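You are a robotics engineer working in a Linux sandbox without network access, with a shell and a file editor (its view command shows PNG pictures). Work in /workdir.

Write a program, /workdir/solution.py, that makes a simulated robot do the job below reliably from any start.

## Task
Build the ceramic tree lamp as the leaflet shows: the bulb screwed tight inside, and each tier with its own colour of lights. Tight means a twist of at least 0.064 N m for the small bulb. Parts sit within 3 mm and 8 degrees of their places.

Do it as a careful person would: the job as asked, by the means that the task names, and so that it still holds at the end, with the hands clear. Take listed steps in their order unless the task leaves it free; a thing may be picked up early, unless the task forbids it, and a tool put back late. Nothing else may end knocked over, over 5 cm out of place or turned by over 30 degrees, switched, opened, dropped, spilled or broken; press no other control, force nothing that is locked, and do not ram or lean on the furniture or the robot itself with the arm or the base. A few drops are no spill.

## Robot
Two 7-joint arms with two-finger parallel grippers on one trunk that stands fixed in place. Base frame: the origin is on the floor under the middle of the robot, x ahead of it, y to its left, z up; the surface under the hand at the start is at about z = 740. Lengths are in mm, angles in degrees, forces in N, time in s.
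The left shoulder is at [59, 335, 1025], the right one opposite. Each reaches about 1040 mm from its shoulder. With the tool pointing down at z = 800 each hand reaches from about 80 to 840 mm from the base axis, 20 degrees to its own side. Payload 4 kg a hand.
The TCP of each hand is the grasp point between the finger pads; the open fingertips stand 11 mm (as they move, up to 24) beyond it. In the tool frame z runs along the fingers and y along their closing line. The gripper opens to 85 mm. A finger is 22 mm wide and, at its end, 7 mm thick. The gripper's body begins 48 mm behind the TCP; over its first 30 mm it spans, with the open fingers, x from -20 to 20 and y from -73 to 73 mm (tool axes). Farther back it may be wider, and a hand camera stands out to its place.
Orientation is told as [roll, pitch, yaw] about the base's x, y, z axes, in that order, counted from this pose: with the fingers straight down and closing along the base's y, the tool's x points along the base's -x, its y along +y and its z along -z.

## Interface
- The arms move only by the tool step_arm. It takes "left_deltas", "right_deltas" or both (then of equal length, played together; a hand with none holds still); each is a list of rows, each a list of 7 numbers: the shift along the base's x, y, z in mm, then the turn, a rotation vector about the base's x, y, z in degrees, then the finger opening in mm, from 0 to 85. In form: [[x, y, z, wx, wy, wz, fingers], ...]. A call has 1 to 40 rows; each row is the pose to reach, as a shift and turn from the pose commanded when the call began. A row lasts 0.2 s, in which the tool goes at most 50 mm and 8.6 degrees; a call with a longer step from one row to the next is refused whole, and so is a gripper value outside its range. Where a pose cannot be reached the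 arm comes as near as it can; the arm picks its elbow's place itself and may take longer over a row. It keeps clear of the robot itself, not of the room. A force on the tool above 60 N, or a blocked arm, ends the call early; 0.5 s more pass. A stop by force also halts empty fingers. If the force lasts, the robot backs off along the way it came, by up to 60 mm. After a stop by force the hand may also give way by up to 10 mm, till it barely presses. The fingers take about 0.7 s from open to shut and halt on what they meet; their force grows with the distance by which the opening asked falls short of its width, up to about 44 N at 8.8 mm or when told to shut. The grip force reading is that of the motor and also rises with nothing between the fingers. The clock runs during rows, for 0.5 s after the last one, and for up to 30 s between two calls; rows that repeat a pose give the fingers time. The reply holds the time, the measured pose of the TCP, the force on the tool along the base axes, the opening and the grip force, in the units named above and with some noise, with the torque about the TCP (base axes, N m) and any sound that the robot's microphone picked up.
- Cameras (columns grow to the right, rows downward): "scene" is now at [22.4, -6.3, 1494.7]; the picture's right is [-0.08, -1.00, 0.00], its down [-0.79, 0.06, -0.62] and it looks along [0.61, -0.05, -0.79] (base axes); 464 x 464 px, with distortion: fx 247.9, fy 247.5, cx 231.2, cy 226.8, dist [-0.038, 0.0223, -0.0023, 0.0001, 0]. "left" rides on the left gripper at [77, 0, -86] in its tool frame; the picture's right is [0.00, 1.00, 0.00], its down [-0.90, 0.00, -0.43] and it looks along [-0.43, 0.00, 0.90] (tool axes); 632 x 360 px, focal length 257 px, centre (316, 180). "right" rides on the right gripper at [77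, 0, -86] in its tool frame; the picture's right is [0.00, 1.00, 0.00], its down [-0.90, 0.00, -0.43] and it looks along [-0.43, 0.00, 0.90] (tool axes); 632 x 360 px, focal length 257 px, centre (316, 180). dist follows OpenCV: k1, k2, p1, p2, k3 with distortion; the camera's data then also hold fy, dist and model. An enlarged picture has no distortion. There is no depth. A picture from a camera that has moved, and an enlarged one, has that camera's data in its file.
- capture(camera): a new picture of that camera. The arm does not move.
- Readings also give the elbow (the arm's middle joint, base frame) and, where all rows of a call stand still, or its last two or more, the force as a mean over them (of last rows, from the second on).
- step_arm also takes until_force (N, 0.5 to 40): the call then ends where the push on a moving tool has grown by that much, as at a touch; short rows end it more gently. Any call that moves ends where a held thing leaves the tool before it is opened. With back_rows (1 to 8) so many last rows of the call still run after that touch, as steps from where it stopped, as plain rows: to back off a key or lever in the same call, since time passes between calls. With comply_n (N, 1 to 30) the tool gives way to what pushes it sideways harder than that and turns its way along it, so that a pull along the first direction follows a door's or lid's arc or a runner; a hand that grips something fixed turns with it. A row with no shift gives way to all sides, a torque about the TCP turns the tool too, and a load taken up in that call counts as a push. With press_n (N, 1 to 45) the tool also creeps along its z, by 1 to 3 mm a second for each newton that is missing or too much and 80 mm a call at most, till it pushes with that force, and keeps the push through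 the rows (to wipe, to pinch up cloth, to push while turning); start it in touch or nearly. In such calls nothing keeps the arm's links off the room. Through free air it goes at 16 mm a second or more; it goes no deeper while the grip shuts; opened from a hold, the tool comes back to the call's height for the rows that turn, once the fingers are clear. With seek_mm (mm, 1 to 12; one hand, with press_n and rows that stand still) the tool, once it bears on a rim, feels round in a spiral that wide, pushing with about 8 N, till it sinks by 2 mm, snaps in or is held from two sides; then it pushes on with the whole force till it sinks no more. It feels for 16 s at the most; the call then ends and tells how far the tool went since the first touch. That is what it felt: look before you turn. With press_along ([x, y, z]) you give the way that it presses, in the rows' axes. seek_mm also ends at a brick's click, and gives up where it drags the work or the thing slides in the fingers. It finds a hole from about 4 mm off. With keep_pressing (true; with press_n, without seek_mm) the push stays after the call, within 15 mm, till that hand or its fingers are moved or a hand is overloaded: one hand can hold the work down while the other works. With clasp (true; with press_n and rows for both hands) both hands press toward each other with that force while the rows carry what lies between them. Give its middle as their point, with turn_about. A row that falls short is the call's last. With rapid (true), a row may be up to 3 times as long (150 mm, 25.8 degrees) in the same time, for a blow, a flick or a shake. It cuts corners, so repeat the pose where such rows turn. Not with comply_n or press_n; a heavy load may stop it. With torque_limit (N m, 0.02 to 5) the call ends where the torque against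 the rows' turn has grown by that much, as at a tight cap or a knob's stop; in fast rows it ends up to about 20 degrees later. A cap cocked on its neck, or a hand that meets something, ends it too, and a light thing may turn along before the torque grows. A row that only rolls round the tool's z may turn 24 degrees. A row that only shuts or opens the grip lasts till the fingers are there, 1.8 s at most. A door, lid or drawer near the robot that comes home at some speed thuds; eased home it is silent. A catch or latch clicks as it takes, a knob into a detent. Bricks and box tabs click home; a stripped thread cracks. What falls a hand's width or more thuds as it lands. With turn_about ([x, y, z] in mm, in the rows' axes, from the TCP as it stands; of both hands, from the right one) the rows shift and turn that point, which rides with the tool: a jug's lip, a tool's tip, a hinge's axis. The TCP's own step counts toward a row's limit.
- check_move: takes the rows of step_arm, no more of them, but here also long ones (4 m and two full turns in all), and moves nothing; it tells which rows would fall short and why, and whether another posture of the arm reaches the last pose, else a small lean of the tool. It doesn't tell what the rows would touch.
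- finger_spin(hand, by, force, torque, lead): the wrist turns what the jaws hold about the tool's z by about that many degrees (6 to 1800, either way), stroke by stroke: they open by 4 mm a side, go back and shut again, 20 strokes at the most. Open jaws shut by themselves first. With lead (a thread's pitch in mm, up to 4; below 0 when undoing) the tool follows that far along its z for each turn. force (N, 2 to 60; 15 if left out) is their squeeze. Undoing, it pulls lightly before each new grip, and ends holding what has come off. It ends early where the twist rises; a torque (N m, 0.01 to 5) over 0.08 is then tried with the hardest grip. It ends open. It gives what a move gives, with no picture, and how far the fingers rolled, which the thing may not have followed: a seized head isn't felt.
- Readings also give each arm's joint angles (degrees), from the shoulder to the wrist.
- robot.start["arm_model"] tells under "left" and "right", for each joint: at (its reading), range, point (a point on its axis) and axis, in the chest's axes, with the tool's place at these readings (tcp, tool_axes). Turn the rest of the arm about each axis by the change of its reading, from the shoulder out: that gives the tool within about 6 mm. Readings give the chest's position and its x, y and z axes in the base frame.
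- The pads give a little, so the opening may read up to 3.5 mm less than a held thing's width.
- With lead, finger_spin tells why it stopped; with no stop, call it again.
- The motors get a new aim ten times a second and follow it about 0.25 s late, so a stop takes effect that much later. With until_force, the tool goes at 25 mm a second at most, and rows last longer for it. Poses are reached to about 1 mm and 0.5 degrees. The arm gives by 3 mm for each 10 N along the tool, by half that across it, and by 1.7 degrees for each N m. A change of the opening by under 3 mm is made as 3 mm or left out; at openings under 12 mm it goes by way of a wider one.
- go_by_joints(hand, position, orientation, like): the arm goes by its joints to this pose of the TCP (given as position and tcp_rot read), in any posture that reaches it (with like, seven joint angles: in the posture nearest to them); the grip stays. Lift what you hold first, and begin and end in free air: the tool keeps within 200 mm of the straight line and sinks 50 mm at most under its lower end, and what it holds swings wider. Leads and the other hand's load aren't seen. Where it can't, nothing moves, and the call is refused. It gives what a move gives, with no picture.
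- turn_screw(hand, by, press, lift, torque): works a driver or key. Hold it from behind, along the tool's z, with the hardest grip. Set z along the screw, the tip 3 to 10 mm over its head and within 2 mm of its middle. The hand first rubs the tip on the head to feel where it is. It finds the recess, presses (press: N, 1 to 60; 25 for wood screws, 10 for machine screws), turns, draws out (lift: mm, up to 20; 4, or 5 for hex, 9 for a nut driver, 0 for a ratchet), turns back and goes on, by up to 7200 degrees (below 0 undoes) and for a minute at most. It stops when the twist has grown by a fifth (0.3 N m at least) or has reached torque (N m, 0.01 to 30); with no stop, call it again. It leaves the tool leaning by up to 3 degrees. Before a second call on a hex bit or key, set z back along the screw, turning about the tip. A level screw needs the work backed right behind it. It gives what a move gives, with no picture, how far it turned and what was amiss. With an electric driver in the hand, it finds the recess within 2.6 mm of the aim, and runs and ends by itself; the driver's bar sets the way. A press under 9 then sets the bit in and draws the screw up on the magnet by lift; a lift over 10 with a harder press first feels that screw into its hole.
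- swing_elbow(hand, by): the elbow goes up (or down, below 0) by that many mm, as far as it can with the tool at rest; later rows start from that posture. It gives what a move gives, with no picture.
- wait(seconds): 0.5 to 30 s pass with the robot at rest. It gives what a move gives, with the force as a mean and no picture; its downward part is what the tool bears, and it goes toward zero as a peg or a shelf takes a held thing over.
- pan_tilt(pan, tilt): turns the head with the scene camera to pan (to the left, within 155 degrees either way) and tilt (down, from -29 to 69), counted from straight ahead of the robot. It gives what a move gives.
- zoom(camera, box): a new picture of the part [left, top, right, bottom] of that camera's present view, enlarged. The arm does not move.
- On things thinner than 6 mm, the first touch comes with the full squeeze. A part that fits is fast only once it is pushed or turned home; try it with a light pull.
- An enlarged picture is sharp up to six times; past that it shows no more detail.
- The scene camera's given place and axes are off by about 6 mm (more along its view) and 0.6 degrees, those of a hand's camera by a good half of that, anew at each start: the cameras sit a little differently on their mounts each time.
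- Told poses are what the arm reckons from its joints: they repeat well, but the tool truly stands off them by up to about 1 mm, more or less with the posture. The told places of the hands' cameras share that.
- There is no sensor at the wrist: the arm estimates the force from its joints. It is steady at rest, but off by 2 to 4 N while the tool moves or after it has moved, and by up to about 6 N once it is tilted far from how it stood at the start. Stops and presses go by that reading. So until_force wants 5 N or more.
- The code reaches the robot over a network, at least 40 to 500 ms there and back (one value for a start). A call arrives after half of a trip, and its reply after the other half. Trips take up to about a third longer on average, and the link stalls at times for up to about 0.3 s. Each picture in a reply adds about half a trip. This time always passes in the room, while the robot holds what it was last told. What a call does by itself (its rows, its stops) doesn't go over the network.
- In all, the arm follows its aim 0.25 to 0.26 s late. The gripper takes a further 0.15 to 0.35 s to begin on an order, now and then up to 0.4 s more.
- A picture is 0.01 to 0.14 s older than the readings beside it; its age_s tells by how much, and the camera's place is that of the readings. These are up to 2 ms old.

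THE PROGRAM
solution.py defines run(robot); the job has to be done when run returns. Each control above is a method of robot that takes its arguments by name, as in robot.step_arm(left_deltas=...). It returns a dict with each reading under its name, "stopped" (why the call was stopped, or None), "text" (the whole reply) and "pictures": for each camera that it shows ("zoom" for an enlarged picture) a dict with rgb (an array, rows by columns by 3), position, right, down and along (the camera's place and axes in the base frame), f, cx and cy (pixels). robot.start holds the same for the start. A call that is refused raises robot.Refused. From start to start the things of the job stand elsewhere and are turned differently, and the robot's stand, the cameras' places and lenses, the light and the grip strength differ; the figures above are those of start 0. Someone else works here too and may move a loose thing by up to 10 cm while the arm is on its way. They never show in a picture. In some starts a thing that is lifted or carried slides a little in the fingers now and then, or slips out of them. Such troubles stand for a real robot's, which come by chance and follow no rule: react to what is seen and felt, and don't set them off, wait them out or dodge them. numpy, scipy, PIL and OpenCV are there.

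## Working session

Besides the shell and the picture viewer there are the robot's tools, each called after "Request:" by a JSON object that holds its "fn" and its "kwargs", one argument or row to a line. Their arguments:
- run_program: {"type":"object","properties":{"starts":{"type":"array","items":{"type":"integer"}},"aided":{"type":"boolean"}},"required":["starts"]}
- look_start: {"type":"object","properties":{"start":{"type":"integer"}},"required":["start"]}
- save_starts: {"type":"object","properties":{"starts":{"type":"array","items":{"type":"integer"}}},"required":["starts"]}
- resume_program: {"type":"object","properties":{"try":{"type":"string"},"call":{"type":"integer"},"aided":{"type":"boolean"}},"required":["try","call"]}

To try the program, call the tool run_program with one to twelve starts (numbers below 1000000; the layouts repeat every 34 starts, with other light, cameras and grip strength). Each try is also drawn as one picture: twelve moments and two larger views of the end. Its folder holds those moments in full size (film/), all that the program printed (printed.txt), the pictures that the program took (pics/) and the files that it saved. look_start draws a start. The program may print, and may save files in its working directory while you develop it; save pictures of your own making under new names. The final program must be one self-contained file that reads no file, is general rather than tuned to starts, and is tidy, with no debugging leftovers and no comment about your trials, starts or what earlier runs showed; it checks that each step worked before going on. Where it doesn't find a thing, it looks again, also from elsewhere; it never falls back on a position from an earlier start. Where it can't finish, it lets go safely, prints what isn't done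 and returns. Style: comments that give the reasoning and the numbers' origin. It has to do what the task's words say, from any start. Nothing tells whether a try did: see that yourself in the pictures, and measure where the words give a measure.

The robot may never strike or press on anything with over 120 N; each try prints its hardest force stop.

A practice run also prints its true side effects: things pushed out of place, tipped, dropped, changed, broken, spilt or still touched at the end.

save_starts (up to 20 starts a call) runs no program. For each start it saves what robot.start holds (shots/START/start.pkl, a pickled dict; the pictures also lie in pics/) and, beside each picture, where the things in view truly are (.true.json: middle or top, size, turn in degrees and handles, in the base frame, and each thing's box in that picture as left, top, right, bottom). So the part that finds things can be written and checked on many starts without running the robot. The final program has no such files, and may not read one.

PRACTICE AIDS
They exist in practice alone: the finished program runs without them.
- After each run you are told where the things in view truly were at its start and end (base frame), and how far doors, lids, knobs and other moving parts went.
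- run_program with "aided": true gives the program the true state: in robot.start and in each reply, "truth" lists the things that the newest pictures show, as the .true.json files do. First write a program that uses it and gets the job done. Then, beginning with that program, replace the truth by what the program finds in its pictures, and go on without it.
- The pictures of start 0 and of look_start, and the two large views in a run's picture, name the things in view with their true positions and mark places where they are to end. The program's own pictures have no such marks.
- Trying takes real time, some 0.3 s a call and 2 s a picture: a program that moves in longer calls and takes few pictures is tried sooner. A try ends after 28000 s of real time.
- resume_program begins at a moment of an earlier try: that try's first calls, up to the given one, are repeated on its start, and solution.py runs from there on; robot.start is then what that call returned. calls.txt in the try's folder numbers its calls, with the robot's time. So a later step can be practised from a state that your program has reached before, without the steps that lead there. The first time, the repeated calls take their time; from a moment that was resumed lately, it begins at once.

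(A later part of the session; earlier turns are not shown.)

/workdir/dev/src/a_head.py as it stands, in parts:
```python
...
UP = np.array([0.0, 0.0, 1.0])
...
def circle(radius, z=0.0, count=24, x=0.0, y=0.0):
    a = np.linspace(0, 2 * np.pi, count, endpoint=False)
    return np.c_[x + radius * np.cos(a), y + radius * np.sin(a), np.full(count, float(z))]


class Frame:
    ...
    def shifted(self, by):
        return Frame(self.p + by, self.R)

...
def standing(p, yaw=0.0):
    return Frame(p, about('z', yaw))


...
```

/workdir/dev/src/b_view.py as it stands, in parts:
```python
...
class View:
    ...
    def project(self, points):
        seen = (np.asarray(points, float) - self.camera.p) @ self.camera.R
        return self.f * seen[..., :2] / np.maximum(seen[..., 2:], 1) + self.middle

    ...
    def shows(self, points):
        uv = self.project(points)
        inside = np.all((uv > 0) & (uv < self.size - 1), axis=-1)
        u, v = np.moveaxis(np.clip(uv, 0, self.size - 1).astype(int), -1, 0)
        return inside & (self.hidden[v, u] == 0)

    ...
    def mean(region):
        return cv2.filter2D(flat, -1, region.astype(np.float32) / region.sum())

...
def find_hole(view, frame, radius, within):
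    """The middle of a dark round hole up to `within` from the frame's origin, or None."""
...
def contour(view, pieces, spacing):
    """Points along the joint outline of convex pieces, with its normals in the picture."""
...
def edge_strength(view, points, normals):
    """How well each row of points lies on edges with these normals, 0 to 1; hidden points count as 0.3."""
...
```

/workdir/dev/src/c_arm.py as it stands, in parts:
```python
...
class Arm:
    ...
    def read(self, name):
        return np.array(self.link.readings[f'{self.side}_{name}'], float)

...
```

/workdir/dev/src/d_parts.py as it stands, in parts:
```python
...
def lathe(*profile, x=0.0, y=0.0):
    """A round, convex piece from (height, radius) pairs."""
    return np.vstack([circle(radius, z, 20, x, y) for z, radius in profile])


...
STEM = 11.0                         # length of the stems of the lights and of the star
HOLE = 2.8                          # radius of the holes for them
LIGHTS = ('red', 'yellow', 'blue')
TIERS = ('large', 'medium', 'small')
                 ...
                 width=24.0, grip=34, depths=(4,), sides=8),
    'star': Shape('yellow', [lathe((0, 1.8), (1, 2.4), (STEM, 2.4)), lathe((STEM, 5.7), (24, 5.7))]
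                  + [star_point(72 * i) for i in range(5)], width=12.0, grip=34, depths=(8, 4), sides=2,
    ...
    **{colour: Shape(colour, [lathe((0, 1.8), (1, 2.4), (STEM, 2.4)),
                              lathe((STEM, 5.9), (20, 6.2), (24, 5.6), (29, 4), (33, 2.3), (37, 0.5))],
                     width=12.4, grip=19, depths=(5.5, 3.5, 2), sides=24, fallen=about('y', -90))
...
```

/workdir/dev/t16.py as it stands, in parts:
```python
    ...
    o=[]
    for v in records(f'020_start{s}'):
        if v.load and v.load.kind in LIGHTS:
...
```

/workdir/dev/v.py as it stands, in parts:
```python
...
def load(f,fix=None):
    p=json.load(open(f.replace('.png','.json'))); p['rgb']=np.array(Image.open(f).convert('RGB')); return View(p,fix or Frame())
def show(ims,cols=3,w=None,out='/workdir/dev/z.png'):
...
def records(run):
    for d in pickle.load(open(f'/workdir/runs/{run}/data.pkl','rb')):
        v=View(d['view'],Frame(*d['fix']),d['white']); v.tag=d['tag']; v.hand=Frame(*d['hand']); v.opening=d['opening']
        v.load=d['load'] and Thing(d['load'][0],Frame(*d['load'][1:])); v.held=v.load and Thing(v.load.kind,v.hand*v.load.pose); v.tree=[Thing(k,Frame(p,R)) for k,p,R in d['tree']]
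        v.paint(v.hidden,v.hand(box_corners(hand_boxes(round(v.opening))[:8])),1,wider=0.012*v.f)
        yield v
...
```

View /workdir/dev/z.png

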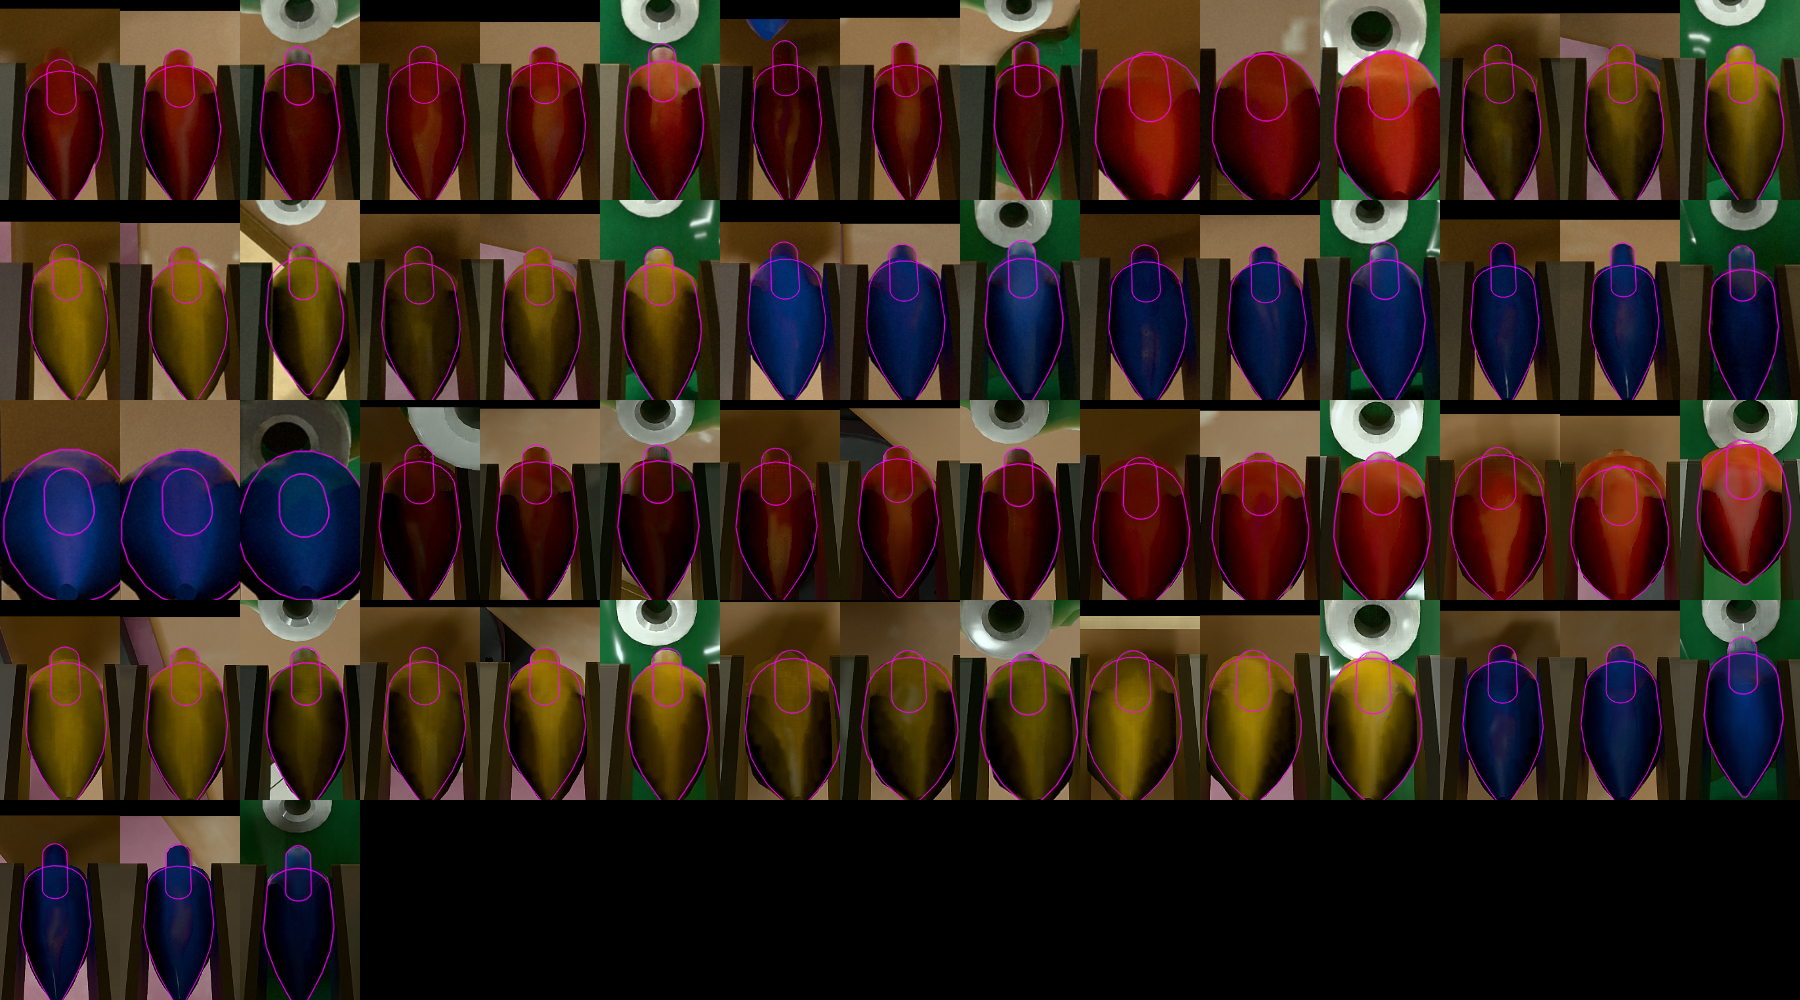

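```bash
cd /workdir/dev; cat > t17.py <<'E'
from v import *
ar=np.arange
V=[v for s in (9,11,2) for v in records(f'020_start{s}') if v.load and v.load.kind in LIGHTS and v.tag!='gripped']
def pieces(q): return [lathe((0,q[0]),(1,q[1]),(11,q[1])),lathe((q[2],q[3]),(15,q[4]),(20,q[5]),(24,q[6]),(29,q[7]),(33,q[8]),(q[9],q[10]))]
def score(v,P,x0,r,st):
    fw=np.cross(v.hand.R[:,1],-UP); A=np.array([fw,v.hand.R[:,1]])
    pose=v.held.pose.shifted(x0@A)
    pts,n=contour(v,[pose(p) for p in P],0.7); ok=v.shows(pts)
    sh=np.array(list(itertools.product(ar(-r,r+.01,st),repeat=2)))
    S=edge_strength(v,pts[ok][None]+(sh@A)[:,None],n[ok]); return S.max(),x0+sh[S.argmax()]
q=np.array([1.8,2.4,11,5.9,6.1,6.2,5.6,4,2.3,37,.5])
X=[score(v,pieces(q),np.zeros(2),1.6,.1)[1] for v in V]
def tot(q): return np.mean([score(v,pieces(q),x,.4,.1)[0] for v,x in zip(V,X)])
best=tot(q); print(best)
for it,st in enumerate((.3,.3,.15,.15)):
    for k in range(len(q)):
        for d in (st,-st):
            t=q.copy(); t[k]+=d*(2 if k in (2,9) else 1); s=tot(t)
            if s>best: best,q=s,t; break
    X=[score(v,pieces(q),x,.6,.1)[1] for v,x in zip(V,X)]; print(best,q,np.mean(X,0),np.std(X,0),flush=True)
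print(np.array(X).reshape(-1,4))
E
time python3 t17.py
```

```text
0.5942450417452222
0.7104717188649096 [ 2.1  2.7 10.4  6.2  6.1  6.5  5.9  4.3  2.6 37.   0.5] [-0.11  0.26] [0.45 0.62]
0.7534479287294755 [ 2.4  2.7 10.4  6.2  6.1  6.8  5.6  4.3  2.6 37.   0.5] [-0.19  0.26] [0.45 0.62]
0.7585879981262716 [ 2.4   2.55 10.4   6.2   6.1   6.8   5.6   4.3   2.6  37.    0.5 ] [-0.2   0.26] [0.45 0.62]
0.7591087706317736 [ 2.4   2.55 10.4   6.2   6.25  6.8   5.75  4.3   2.6  37.    0.5 ] [-0.2   0.26] [0.45 0.62]
[[-0.9  0.  -0.8 -0.1]
 [-0.3  0.9 -0.3  0.6]
 [ 0.1  1.1  0.   1.5]
 [-0.5  1.  -0.4  1.2]
 [-0.3  0.4 -0.2  0.4]
 [-0.4  1.8 -0.2  1.7]
 [-0.6 -0.1 -0.8  0.1]
 [ 0.   0.6  0.7  0.5]
 [-0.4  1.2  0.   1.1]
 [-0.2  0.7 -1.   0.5]
 [-1.1  0.5 -1.2  0.5]
 [-0.2  0.4 -0.1  0.5]
 [ 0.  -0.1  0.1 -0.1]
 [ 0.1 -0.1  0.1 -0.8]
 [-0.2 -0.4 -0.2 -0.3]
 [-0.5 -0.6 -0.1 -0.4]
 [-0.4 -0.4 -0.4 -0.5]
 [ 0.4  0.1  0.3  0. ]
 [ 0.3  0.7  0.1  0.5]
 [ 0.6  0.   1.3 -0.3]
 [-0.4 -0.8 -0.1 -0.9]
 [ 0.7  0.1  1.1  0.4]
 [-0.1  0.3 -0.5  0.6]
 [-0.4  1.  -0.5  0.8]
 [-0.5  0.4 -0.6  0.3]
 [ 0.   1.1 -0.2  1.3]
 [ 0.1  0.   0.   0.1]
 [-0.6  0.  -0.4  0.1]
 [-0.4 -0.9 -0.1 -0.4]
 [-0.4 -0.1 -0.7  0. ]
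 [-0.4 -0.2 -0.7 -0.2]
 [-0.3  0.5 -0.1  0.3]
 [-0.1  0.7 -0.1  0.5]
 [ 0.2 -0.8 -0.2 -0.6]]
real	0m13.747s
user	0m13.299s
sys	0m0.474s
```

```bash
cd /workdir; python3 - <<'E'
p='dev/src/d_parts.py'; s=open(p).read()
s=s.replace("lathe((0, 1.8), (1, 2.4), (STEM, 2.4))","lathe((0, 2.3), (1, 2.5), (STEM, 2.5))")
s=s.replace("lathe((STEM, 5.9), (20, 6.2), (24, 5.6), (29, 4), (33, 2.3), (37, 0.5))","lathe((10.5, 6.2), (20, 6.6), (24, 5.8), (29, 4.3), (33, 2.6), (37, 0.6))")
open(p,'w').write(s)
E
cd dev; cat > t18.py <<'E'
from v import *
ims=[]
for s in (9,11,2,1):
    for v in records(f'020_start{s}'):
        if v.load and v.load.kind in TIERS:
            o=[]; im=v.rgb.copy()
            for p in v.held.pose(v.load.shape.sockets-1.2*UP):
                h=find_hole(v,standing(p),HOLE,7); cv2.polylines(im,[v.project(p+circle(HOLE)).astype(np.int32)],True,(255,0,255))
                if h is not None: o.append((v.hand.R.T@(h-p))[:2].round(1))
            print(s,v.load.kind,v.tag,*o)
            if v.tag=='gripped': ims.append(im)
show(ims,3,560)
E
python3 t18.py
```

```text
9 large gripped [0.2 1.1] [0.4 0.8] [-0.2  0.5] [-0.2  0.9]
9 large hover [0.4 1.2] [0.7 0.9] [0.1 0.8] [0.3 1. ]
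9 medium gripped [-0.   1.8] [0.1 1.8]
9 medium hover [0.4 1.5]
9 small gripped [-0.2  0.5] [-0.2  0.6] [-0.1  0.7]
9 small hover [0.2 0. ] [0.  0.7] [0.2 0.3]
11 large gripped [-0.6 -0.5] [-0.6 -0.2] [-0.6 -0.3] [-0.3 -0.6]
11 large hover [-0.1 -0.6] [ 0.  -0.3] [-0.3 -0.5] [ 0.  -0.6]
11 medium gripped [ 0.1 -0.7] [ 0.2 -1. ]
11 medium hover [-0.2 -1.3] [ 0.3 -0.8]
11 small gripped [0.4 1.2] [0.7 0.4] [0.2 0.6]
11 small hover [0.6 1.6] [0.9 0.8] [0.4 1.2]
2 large gripped [-0.2  1.2] [0.1 0.9] [0.1 0.6] [-0.4  0.6]
2 large hover [-1.1 -1.9] [-3.7  1.1] [-0.6  3.1] [0.2 0.4]
2 medium gripped [-0.2  0.2] [-0.2  0.5]
2 medium hover [-0.2 -0. ] [-0.6  0.5]
2 small gripped [ 0.2 -0.4] [ 0.4 -0.2] [ 0.4 -0.5]
2 small hover [-0.1 -0.7] [ 0.1 -0.6] [ 0.2 -0.8]
1 large gripped [-0.4 -0.2] [-0.  -0.1] [ 0.1 -0.6] [-0.4 -0.6]
1 large hover [-0.4 -0.2] [-0.2 -0.1] [-0.1 -0.4] [-0.4 -0.3]
1 medium gripped [-0.4  1.7] [-0.6  1.3]
1 medium hover [-0.6  1.7] [-0.7  1.2]
1 small gripped [ 0.  -0.7] [-0.3 -0.3] [0.1 0.1]
1 small hover [ 0.3 -0.7] [ 0.2 -0.5] [0.3 0.1]
```

View /workdir/dev/z.png

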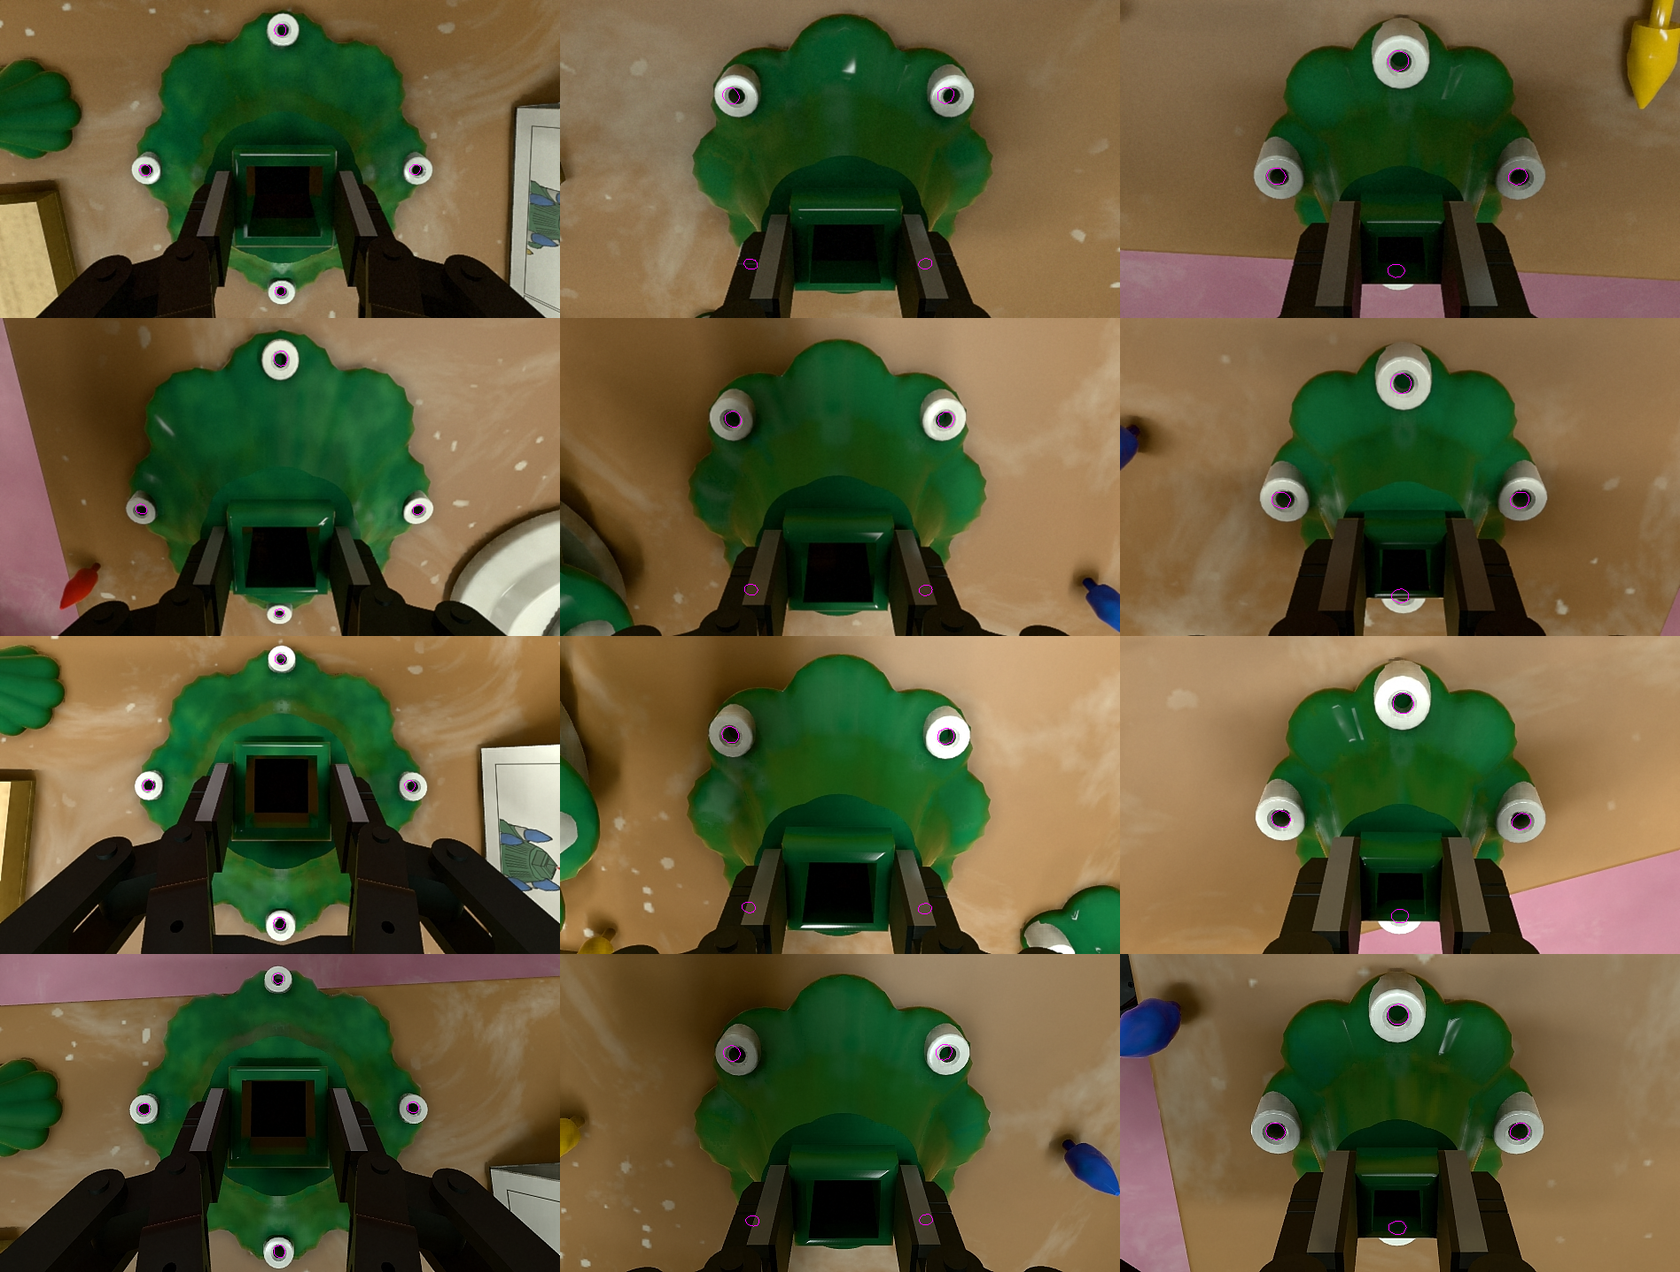

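```bash
cd /workdir; wc -l dev/src/*.py; cat dev/build.sh
```

```text
  110 dev/src/a_head.py
  258 dev/src/b_view.py
  186 dev/src/c_arm.py
  112 dev/src/d_parts.py
  159 dev/src/e_find.py
   66 dev/src/f_room.py
  226 dev/src/g_bench.py
  110 dev/src/h_plan.py
  100 dev/src/i_hands.py
 1327 total
#!/bin/bash
# build.sh [extra files...] -> solution.py
cd /workdir; cat dev/src/*.py "$@" > solution.py; python3 -m py_compile solution.py
```

```bash
cd /workdir; cat dev/src/a_head.py dev/src/b_view.py
```

```text
"""Builds the ceramic tree lamp.  Lengths are in mm, angles in degrees, forces in N."""
import collections
import functools
import itertools
import math

import cv2
import numpy as np
from scipy.optimize import least_squares
from scipy.spatial import ConvexHull, KDTree
from scipy.spatial.distance import cdist
from scipy.spatial.transform import Rotation

TABLE = 740.0                       # height of the table top, from the task
UP = np.array([0.0, 0.0, 1.0])


class Trouble(Exception):
    """A step did not work out."""


class NoWay(Trouble):
    """No free way was found; nothing has moved."""


# ---------------------------------------------------------------- geometry

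def about(axis, angle):
    """The matrix of a turn about one of the axes 'x', 'y', 'z'."""
    c, s = math.cos(math.radians(angle)), math.sin(math.radians(angle))
    return np.array({'x': [[1, 0, 0], [0, c, -s], [0, s, c]],
                     'y': [[c, 0, s], [0, 1, 0], [-s, 0, c]],
                     'z': [[c, -s, 0], [s, c, 0], [0, 0, 1]]}[axis])


def turned(vector):
    return Rotation.from_rotvec(vector, degrees=True).as_matrix()


def wrap(angle, period=360.0):
    return (angle + period / 2) % period - period / 2


def bearing(v):
    return math.degrees(math.atan2(v[1], v[0]))


def heading(angle):
    return about('z', angle)[:, 0]


def norm(v):
    return float(np.linalg.norm(v))


def unit(v):
    return v / max(norm(v), 1e-9)


def angle_between(a, b):
    return math.degrees(math.acos(min(1.0, max(-1.0, float(unit(a) @ unit(b))))))


def circle(radius, z=0.0, count=24, x=0.0, y=0.0):
    a = np.linspace(0, 2 * np.pi, count, endpoint=False)
    return np.c_[x + radius * np.cos(a), y + radius * np.sin(a), np.full(count, float(z))]


class Frame:
    """A place p and axes R (as columns); frame(points) maps points out of the frame."""

    def __init__(self, p=(0, 0, 0), R=None):
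        self.p = np.array(p, float)
        self.R = np.eye(3) if R is None else np.array(R, float)

    def __call__(self, points):
        return np.asarray(points, float) @ self.R.T + self.p

    def __mul__(self, other):
        return Frame(self(other.p), self.R @ other.R)

    def inverse(self):
        return Frame(-self.R.T @ self.p, self.R.T)

    def shifted(self, by):
        return Frame(self.p + by, self.R)

    @property
    def yaw(self):
        return bearing(self.R[:, 0])

    @property
    def tilt(self):
        return angle_between(self.R[:, 2], UP)


def standing(p, yaw=0.0):
    return Frame(p, about('z', yaw))


def tool_pose(p, turn, lean=0.0):
    """A hand with level closing line.  Its camera is on the side `turn`, and the
    fingers point away from straight down by `lean` towards that side."""
    return Frame(p, about('z', turn) @ about('y', -lean) @ np.diag([1.0, -1.0, -1.0]))


def turn_and_lean(pose):
    turn = bearing(pose.R[:, 1]) + 90
    return wrap(turn), math.degrees(math.atan2(pose.R[:, 2] @ heading(turn), -pose.R[2, 2]))


# ---------------------------------------------------------------- pictures

UNKNOWN = 2                         # in a mask: neither the colour nor its absence can be seen here


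def white_of(rgb):
    """A camera's colour cast, from the palest pixels that are not burnt out: the leaflet and the base."""
    pixels = rgb.reshape(-1, 3).astype(np.float32)
    pixels = pixels[pixels.max(1) < 253]
    white = pixels[pixels.min(1) >= np.percentile(pixels.min(1), 98.5)].mean(0)
    return white / white[1]


class View:
    """A picture without distortion and the camera that took it, which truly sits at `fix` in its told frame."""

    def __init__(self, picture, fix=Frame(), white=1.0):
        self.rgb, self.white = np.asarray(picture['rgb']), white
        self.size = np.array(self.rgb.shape[1::-1])
        self.told = Frame(picture['position'], np.array([picture[k] for k in ('right', 'down', 'along')]).T)
        self.camera = self.told * fix
        self.f = float(picture['f'])
        self.middle = np.array([picture['cx'], picture['cy']]) - 0.5        # pixel 0 spans 0 to 1
        self.hidden = np.zeros(self.rgb.shape[:2], np.uint8)                # what the hand covers

    def project(self, points):
        seen = (np.asarray(points, float) - self.camera.p) @ self.camera.R
        return self.f * seen[..., :2] / np.maximum(seen[..., 2:], 1) + self.middle

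    def rays(self, uv):
        uv = (np.asarray(uv, float) - self.middle) / self.f
        return np.concatenate([uv, np.ones_like(uv[..., :1])], -1) @ self.camera.R.T

    def at_height(self, uv, z):
        rays = self.rays(uv)
        return self.camera.p + rays * (z - self.camera.p[2]) / np.minimum(rays[..., 2:], -1e-3)

    def scale(self, point):
        """Pixels to the mm at that point."""
        return self.f / max(1.0, (point - self.camera.p) @ self.camera.R[:, 2])

    def shows(self, points):
        uv = self.project(points)
        inside = np.all((uv > 0) & (uv < self.size - 1), axis=-1)
        u, v = np.moveaxis(np.clip(uv, 0, self.size - 1).astype(int), -1, 0)
        return inside & (self.hidden[v, u] == 0)

    def sample(self, image, points):
        """The image's values at a two-dimensional array of points."""
        return cv2.remap(image, self.project(points).astype(np.float32), None, cv2.INTER_LINEAR)

    def tint(self, points):
        """The middling colour at a two-dimensional array of points, with green as 1."""
        colour = np.median(self.sample(self.rgb, points)[self.shows(points)], axis=0)
        return colour / colour[1]

    def paint(self, image, pieces, value, wider=0):
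        """Paints the outlines of convex pieces into an image of the picture's size."""
        for piece in pieces:
            ahead = (piece - self.camera.p) @ self.camera.R[:, 2] - 25      # what is nearer than 25 is cut off
            if ahead.max() <= 0:
                continue
            cuts = [(piece[i] * ahead[j] - piece[j] * ahead[i]) / (ahead[j] - ahead[i])
                    for i in np.flatnonzero(ahead <= 0) for j in np.flatnonzero(ahead > 0)]
            outline = cv2.convexHull(self.project(np.vstack([piece[ahead > 0], *cuts])).astype(np.int32))
            cv2.fillConvexPoly(image, outline, value)
            if wider:
                cv2.polylines(image, [outline], True, value, 2 * int(wider) + 1)

    def channels(self):
        return np.moveaxis(cv2.GaussianBlur(self.rgb.astype(np.float32), (0, 0), 0.8) / self.white, 2, 0) + 2

    def pale(self):
        """Bright for white and for wood, dark for holes and strong colours."""
        return np.ascontiguousarray(np.minimum(self.channels[0], self.channels[1]))

    def slopes(self):
        """The relative change of each colour from pixel to pixel, along u and along v."""
        levels = cv2.GaussianBlur(np.log(self.rgb.astype(np.float32) + 20), (0, 0), 1.3)
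        return np.gradient(levels, axis=1), np.gradient(levels, axis=0)

    def mask(self, colour):
        """Where the picture has this colour.  The bounds are ratios, which shade hardly changes,
        and lie midway between the parts' colours and those of the table and the tray."""
        r, g, b = self.channels
        bright = np.percentile(r[::4, ::4], 85)
        found = {'red': lambda: (r > 2.1 * g) & (r > 2.3 * b) & (r > 0.2 * bright),
                 'blue': lambda: (b > 1.4 * g) & (b > 1.5 * r) & (b > 0.12 * bright),
                 'yellow': lambda: (g > 0.5 * r) & (g < r) & (((r + g) / 2 - 2 * b > 0.28 * bright)
                                                              | (g < 0.74 * r) & (b < 0.39 * r) & (r > 0.8 * bright)),
                 'green': lambda: (g > 1.2 * r) & (g > 1.15 * b) & (g > 0.07 * bright),
                 'white': lambda: (b > 0.78 * r) & (abs(g - r) < 0.16 * g) & (g > 0.6 * bright)}[colour]()
        return np.where(self.hidden, UNKNOWN, found).astype(np.uint8)


def plane_grid(frame, half, step):
    """Points on a square in the frame's xy plane: rows along y, columns along x."""
    line = np.arange(-round(half / step), round(half / step) + 1) * step
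    x, y = np.meshgrid(line, line)
    return frame(np.stack([x, y, 0 * x], -1))


def hole_map(view, grid, step, radius):
    """How much each point of the grid looks like a dark hole with a pale rim all round, 0 to 1."""
    flat = view.sample(view.pale, grid)
    reach = math.ceil(1.9 * radius / step)
    y, x = np.mgrid[-reach:reach + 1, -reach:reach + 1] * step
    rim = (np.hypot(x, y) > 1.3 * radius) & (np.hypot(x, y) < 1.9 * radius)

    def mean(region):
        return cv2.filter2D(flat, -1, region.astype(np.float32) / region.sum())

    rims = np.min([mean(rim & (side >= 0)) for side in (x, -x, y, -y)], axis=0)
    return np.maximum(rims - mean(np.hypot(x, y) < 0.85 * radius), 0) / (rims + 25) * view.shows(grid)


def fit_ring(view, frame, radius, dark_inside=True):
    """The middle of a round edge near the frame's origin and in its xy plane, or None."""
    ways, radii = circle(1, count=48), np.linspace(0.6, 1.4, 41) * radius
    middle = np.zeros(3)
    for _ in range(3):
        spokes = frame(middle + ways[:, None] * radii[:, None])
        rise = np.gradient(cv2.GaussianBlur(view.sample(view.pale, spokes), (7, 1), 0), axis=1)
        rise *= 1 if dark_inside else -1
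        edge = radii[rise.argmax(1)]
        usable = (rise.max(1) > 0.25 * np.percentile(rise.max(1), 75)) & view.shows(spokes).all(1)
        terms, slop = np.c_[ways[:, :2], np.ones(48)], 0.04 * radius + 0.3 / view.scale(frame.p)
        weight = usable * 1.0
        for width in (6, 4, 2, 1, 1):
            x, y, size = np.linalg.lstsq(terms * weight[:, None], edge * weight, rcond=None)[0]
            miss = np.abs(terms @ (x, y, size) - edge)
            weight = usable / (1 + (miss / (width * slop)) ** 2)
        middle = middle + (x, y, 0)
    if np.mean(usable & (miss < 1.5 * slop)) < 0.6 or abs(size / radius - 1) > 0.22:
        return None
    return frame(middle)


def find_hole(view, frame, radius, within):
    """The middle of a dark round hole up to `within` from the frame's origin, or None."""
    step = radius / 5
    grid = plane_grid(frame, within + 2 * radius, step)
    score = hole_map(view, grid, step, radius) * (np.linalg.norm(grid - frame.p, axis=-1) <= within)
    if score.max() < 0.25:
        return None
    return fit_ring(view, Frame(grid.reshape(-1, 3)[score.argmax()], frame.R), radius)


def fit_outline(view, mask, pieces, pose_of, spread):
    """Fits the outline of convex pieces to a mask.  pose_of(x) is their pose for the unknowns
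    x, which are expected within `spread` of 0.  Returns the pose and the overlap, 0 to 1."""
    first = pose_of(np.zeros(len(spread)))
    corners = view.project(first(np.vstack(pieces)))
    span = np.ptp(corners, axis=0).max()
    low = np.maximum(corners.min(0) - 0.3 * span, 0).astype(int)
    high = np.minimum(corners.max(0) + 0.3 * span, view.size).astype(int)
    if (high - low).min() < 4:
        return first, 0.0
    cell = max(1.0, span / 48)                      # 48 cells along the thing are plenty
    size = np.maximum(2, (high - low) / cell).astype(int)
    seen, hidden = (cv2.resize((mask[low[1]:high[1], low[0]:high[0]] == value).astype(np.float32), tuple(size),
                               interpolation=cv2.INTER_AREA) for value in (1, UNKNOWN))
    cells = (np.argwhere(hidden < 0.2)[:, ::-1] + 0.5) * (high - low) / size + low - 0.5

    def depth(pose):
        """How far each cell lies outside the outline, in cells."""
        nearest = np.full(len(cells), np.inf)
        for piece in pieces:
            uv = view.project(pose(piece))
            hull = uv[cv2.convexHull(uv.astype(np.float32), returnPoints=False)[:, 0]]
            sides = np.roll(hull, -1, 0) - hull
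            normals = sides[:, ::-1] * (1, -1) / np.maximum(np.hypot(*sides.T), 1e-9)[:, None]
            nearest = np.minimum(nearest, (cells @ normals.T - (hull * normals).sum(1)).max(1))
        return nearest / cell

    if len(cells) < 20:
        return first, 0.0
    x = np.zeros(len(spread))
    for blur in (3.0, 0.8):
        soft = cv2.GaussianBlur(seen, (0, 0), blur) / (cv2.GaussianBlur(1 - hidden, (0, 0), blur) + 1e-3)
        soft = soft[hidden < 0.2]
        x = least_squares(lambda x: np.r_[0.5 - 0.5 * np.tanh(0.85 * depth(pose_of(x)) / blur) - soft, x / spread],
                          x, x_scale=spread, max_nfev=12, ftol=1e-3).x
    inside, seen = depth(pose_of(x)) < 0, seen[hidden < 0.2]
    return pose_of(x), float(seen[inside].sum() / max(inside.sum() + seen[~inside].sum(), 12))


def contour(view, pieces, spacing):
    """Points along the joint outline of convex pieces, with its normals in the picture."""
    hulls = [piece[cv2.convexHull(view.project(piece).astype(np.float32), returnPoints=False)[:, 0]] for piece in pieces]
    outlines = [view.project(hull).astype(np.float32) for hull in hulls]
    points, normals = [], []
    for hull, outline in zip(hulls, outlines):
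        ring = np.vstack([hull, hull[:1]])
        length = np.r_[0, np.cumsum(np.linalg.norm(np.diff(view.project(ring), axis=0), axis=1))]
        steps = np.arange(0, length[-1], spacing * view.scale(hull[0]))
        here, ahead = (np.array([np.interp(steps + k, length, axis) for axis in ring.T]).T for k in (0, 1))
        for point, uv, onward in zip(here, view.project(here), view.project(ahead)):
            if all(cv2.pointPolygonTest(other, tuple(uv), True) < -1 for other in outlines if other is not outline):
                points.append(point)
                normals.append(unit(onward - uv)[::-1] * (1, -1))
    return np.array(points), np.array(normals)


def edge_strength(view, points, normals):
    """How well each row of points lies on edges with these normals, 0 to 1; hidden points count as 0.3."""
    along_u, along_v = (view.sample(slope, points) for slope in view.slopes)
    across = np.linalg.norm(along_u * normals[:, :1] + along_v * normals[:, 1:], axis=-1)
    along = np.linalg.norm(along_v * normals[:, :1] - along_u * normals[:, 1:], axis=-1)
    strength = np.maximum(across - along, 0)
    return np.where(view.shows(points), strength / (strength + 0.06), 0.3).mean(-1)


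def find_pattern(view, frame, half, radius, pattern, merit):
    """Looks for a pattern of dark holes up to `half` from the frame, in its xy plane.  Of the
    poses that fit, the one with the most holes plus merit(pose) wins.  Returns it, fitted to the
    holes' exact middles, and those by their number in the pattern; or None and no holes."""
    step = radius / 4
    grid = plane_grid(frame, half, step)
    score = hole_map(view, grid, step, radius)
    spots = grid[(score > 0.3) & (score == cv2.dilate(score, np.ones((13, 13), np.uint8)))]
    apart = cdist(pattern, pattern)
    pitch = apart[apart > 0].min()
    best, pose = 0, None
    for i, j in np.argwhere(abs(cdist(spots, spots) - pitch) < 1 + 0.04 * pitch):
        for k, m in np.argwhere(abs(apart - pitch) < 0.1) if i < j else ():
            R = about('z', bearing(spots[j] - spots[i]) - bearing(pattern[m] - pattern[k]))
            trial = Frame((spots[i] + spots[j] - R @ (pattern[k] + pattern[m])) / 2, R)
            value = np.exp(-(cdist(trial(pattern), spots).min(1) / 5) ** 2).sum()
            if value + 3 > best and (value := value + merit(trial)) > best:
                best, pose = value, trial
    if pose is None:
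        return None, {}
    holes = {k: find_hole(view, standing(p), radius, 5) for k, p in enumerate(pose(pattern))}
    holes = {k: p for k, p in holes.items() if p is not None}
    if len(holes) < 2:
        return None, {}
    model, seen = pattern[list(holes)], np.array(list(holes.values()))
    a, b = (points[:, :2] @ (1, 1j) for points in (model - model.mean(0), seen - seen.mean(0)))
    R = about('z', np.angle(np.vdot(a, b), deg=True))
    return Frame(seen.mean(0) - R @ model.mean(0), R), holes


def blobs(mask, least):
    """The connected parts of a mask with at least that many pixels, as (u, v) lists, largest first."""
    count, labels, stats, _ = cv2.connectedComponentsWithStats(mask)
    large = sorted((i for i in range(1, count) if stats[i, 4] >= least), key=lambda i: -stats[i, 4])
    return [np.argwhere(labels == i)[:, ::-1] for i in large]


def filled(mask):
    """The mask without its holes."""
    outlines, _ = cv2.findContours(mask, cv2.RETR_EXTERNAL, cv2.CHAIN_APPROX_SIMPLE)
    return cv2.drawContours(np.zeros_like(mask), outlines, -1, 1, cv2.FILLED)
```

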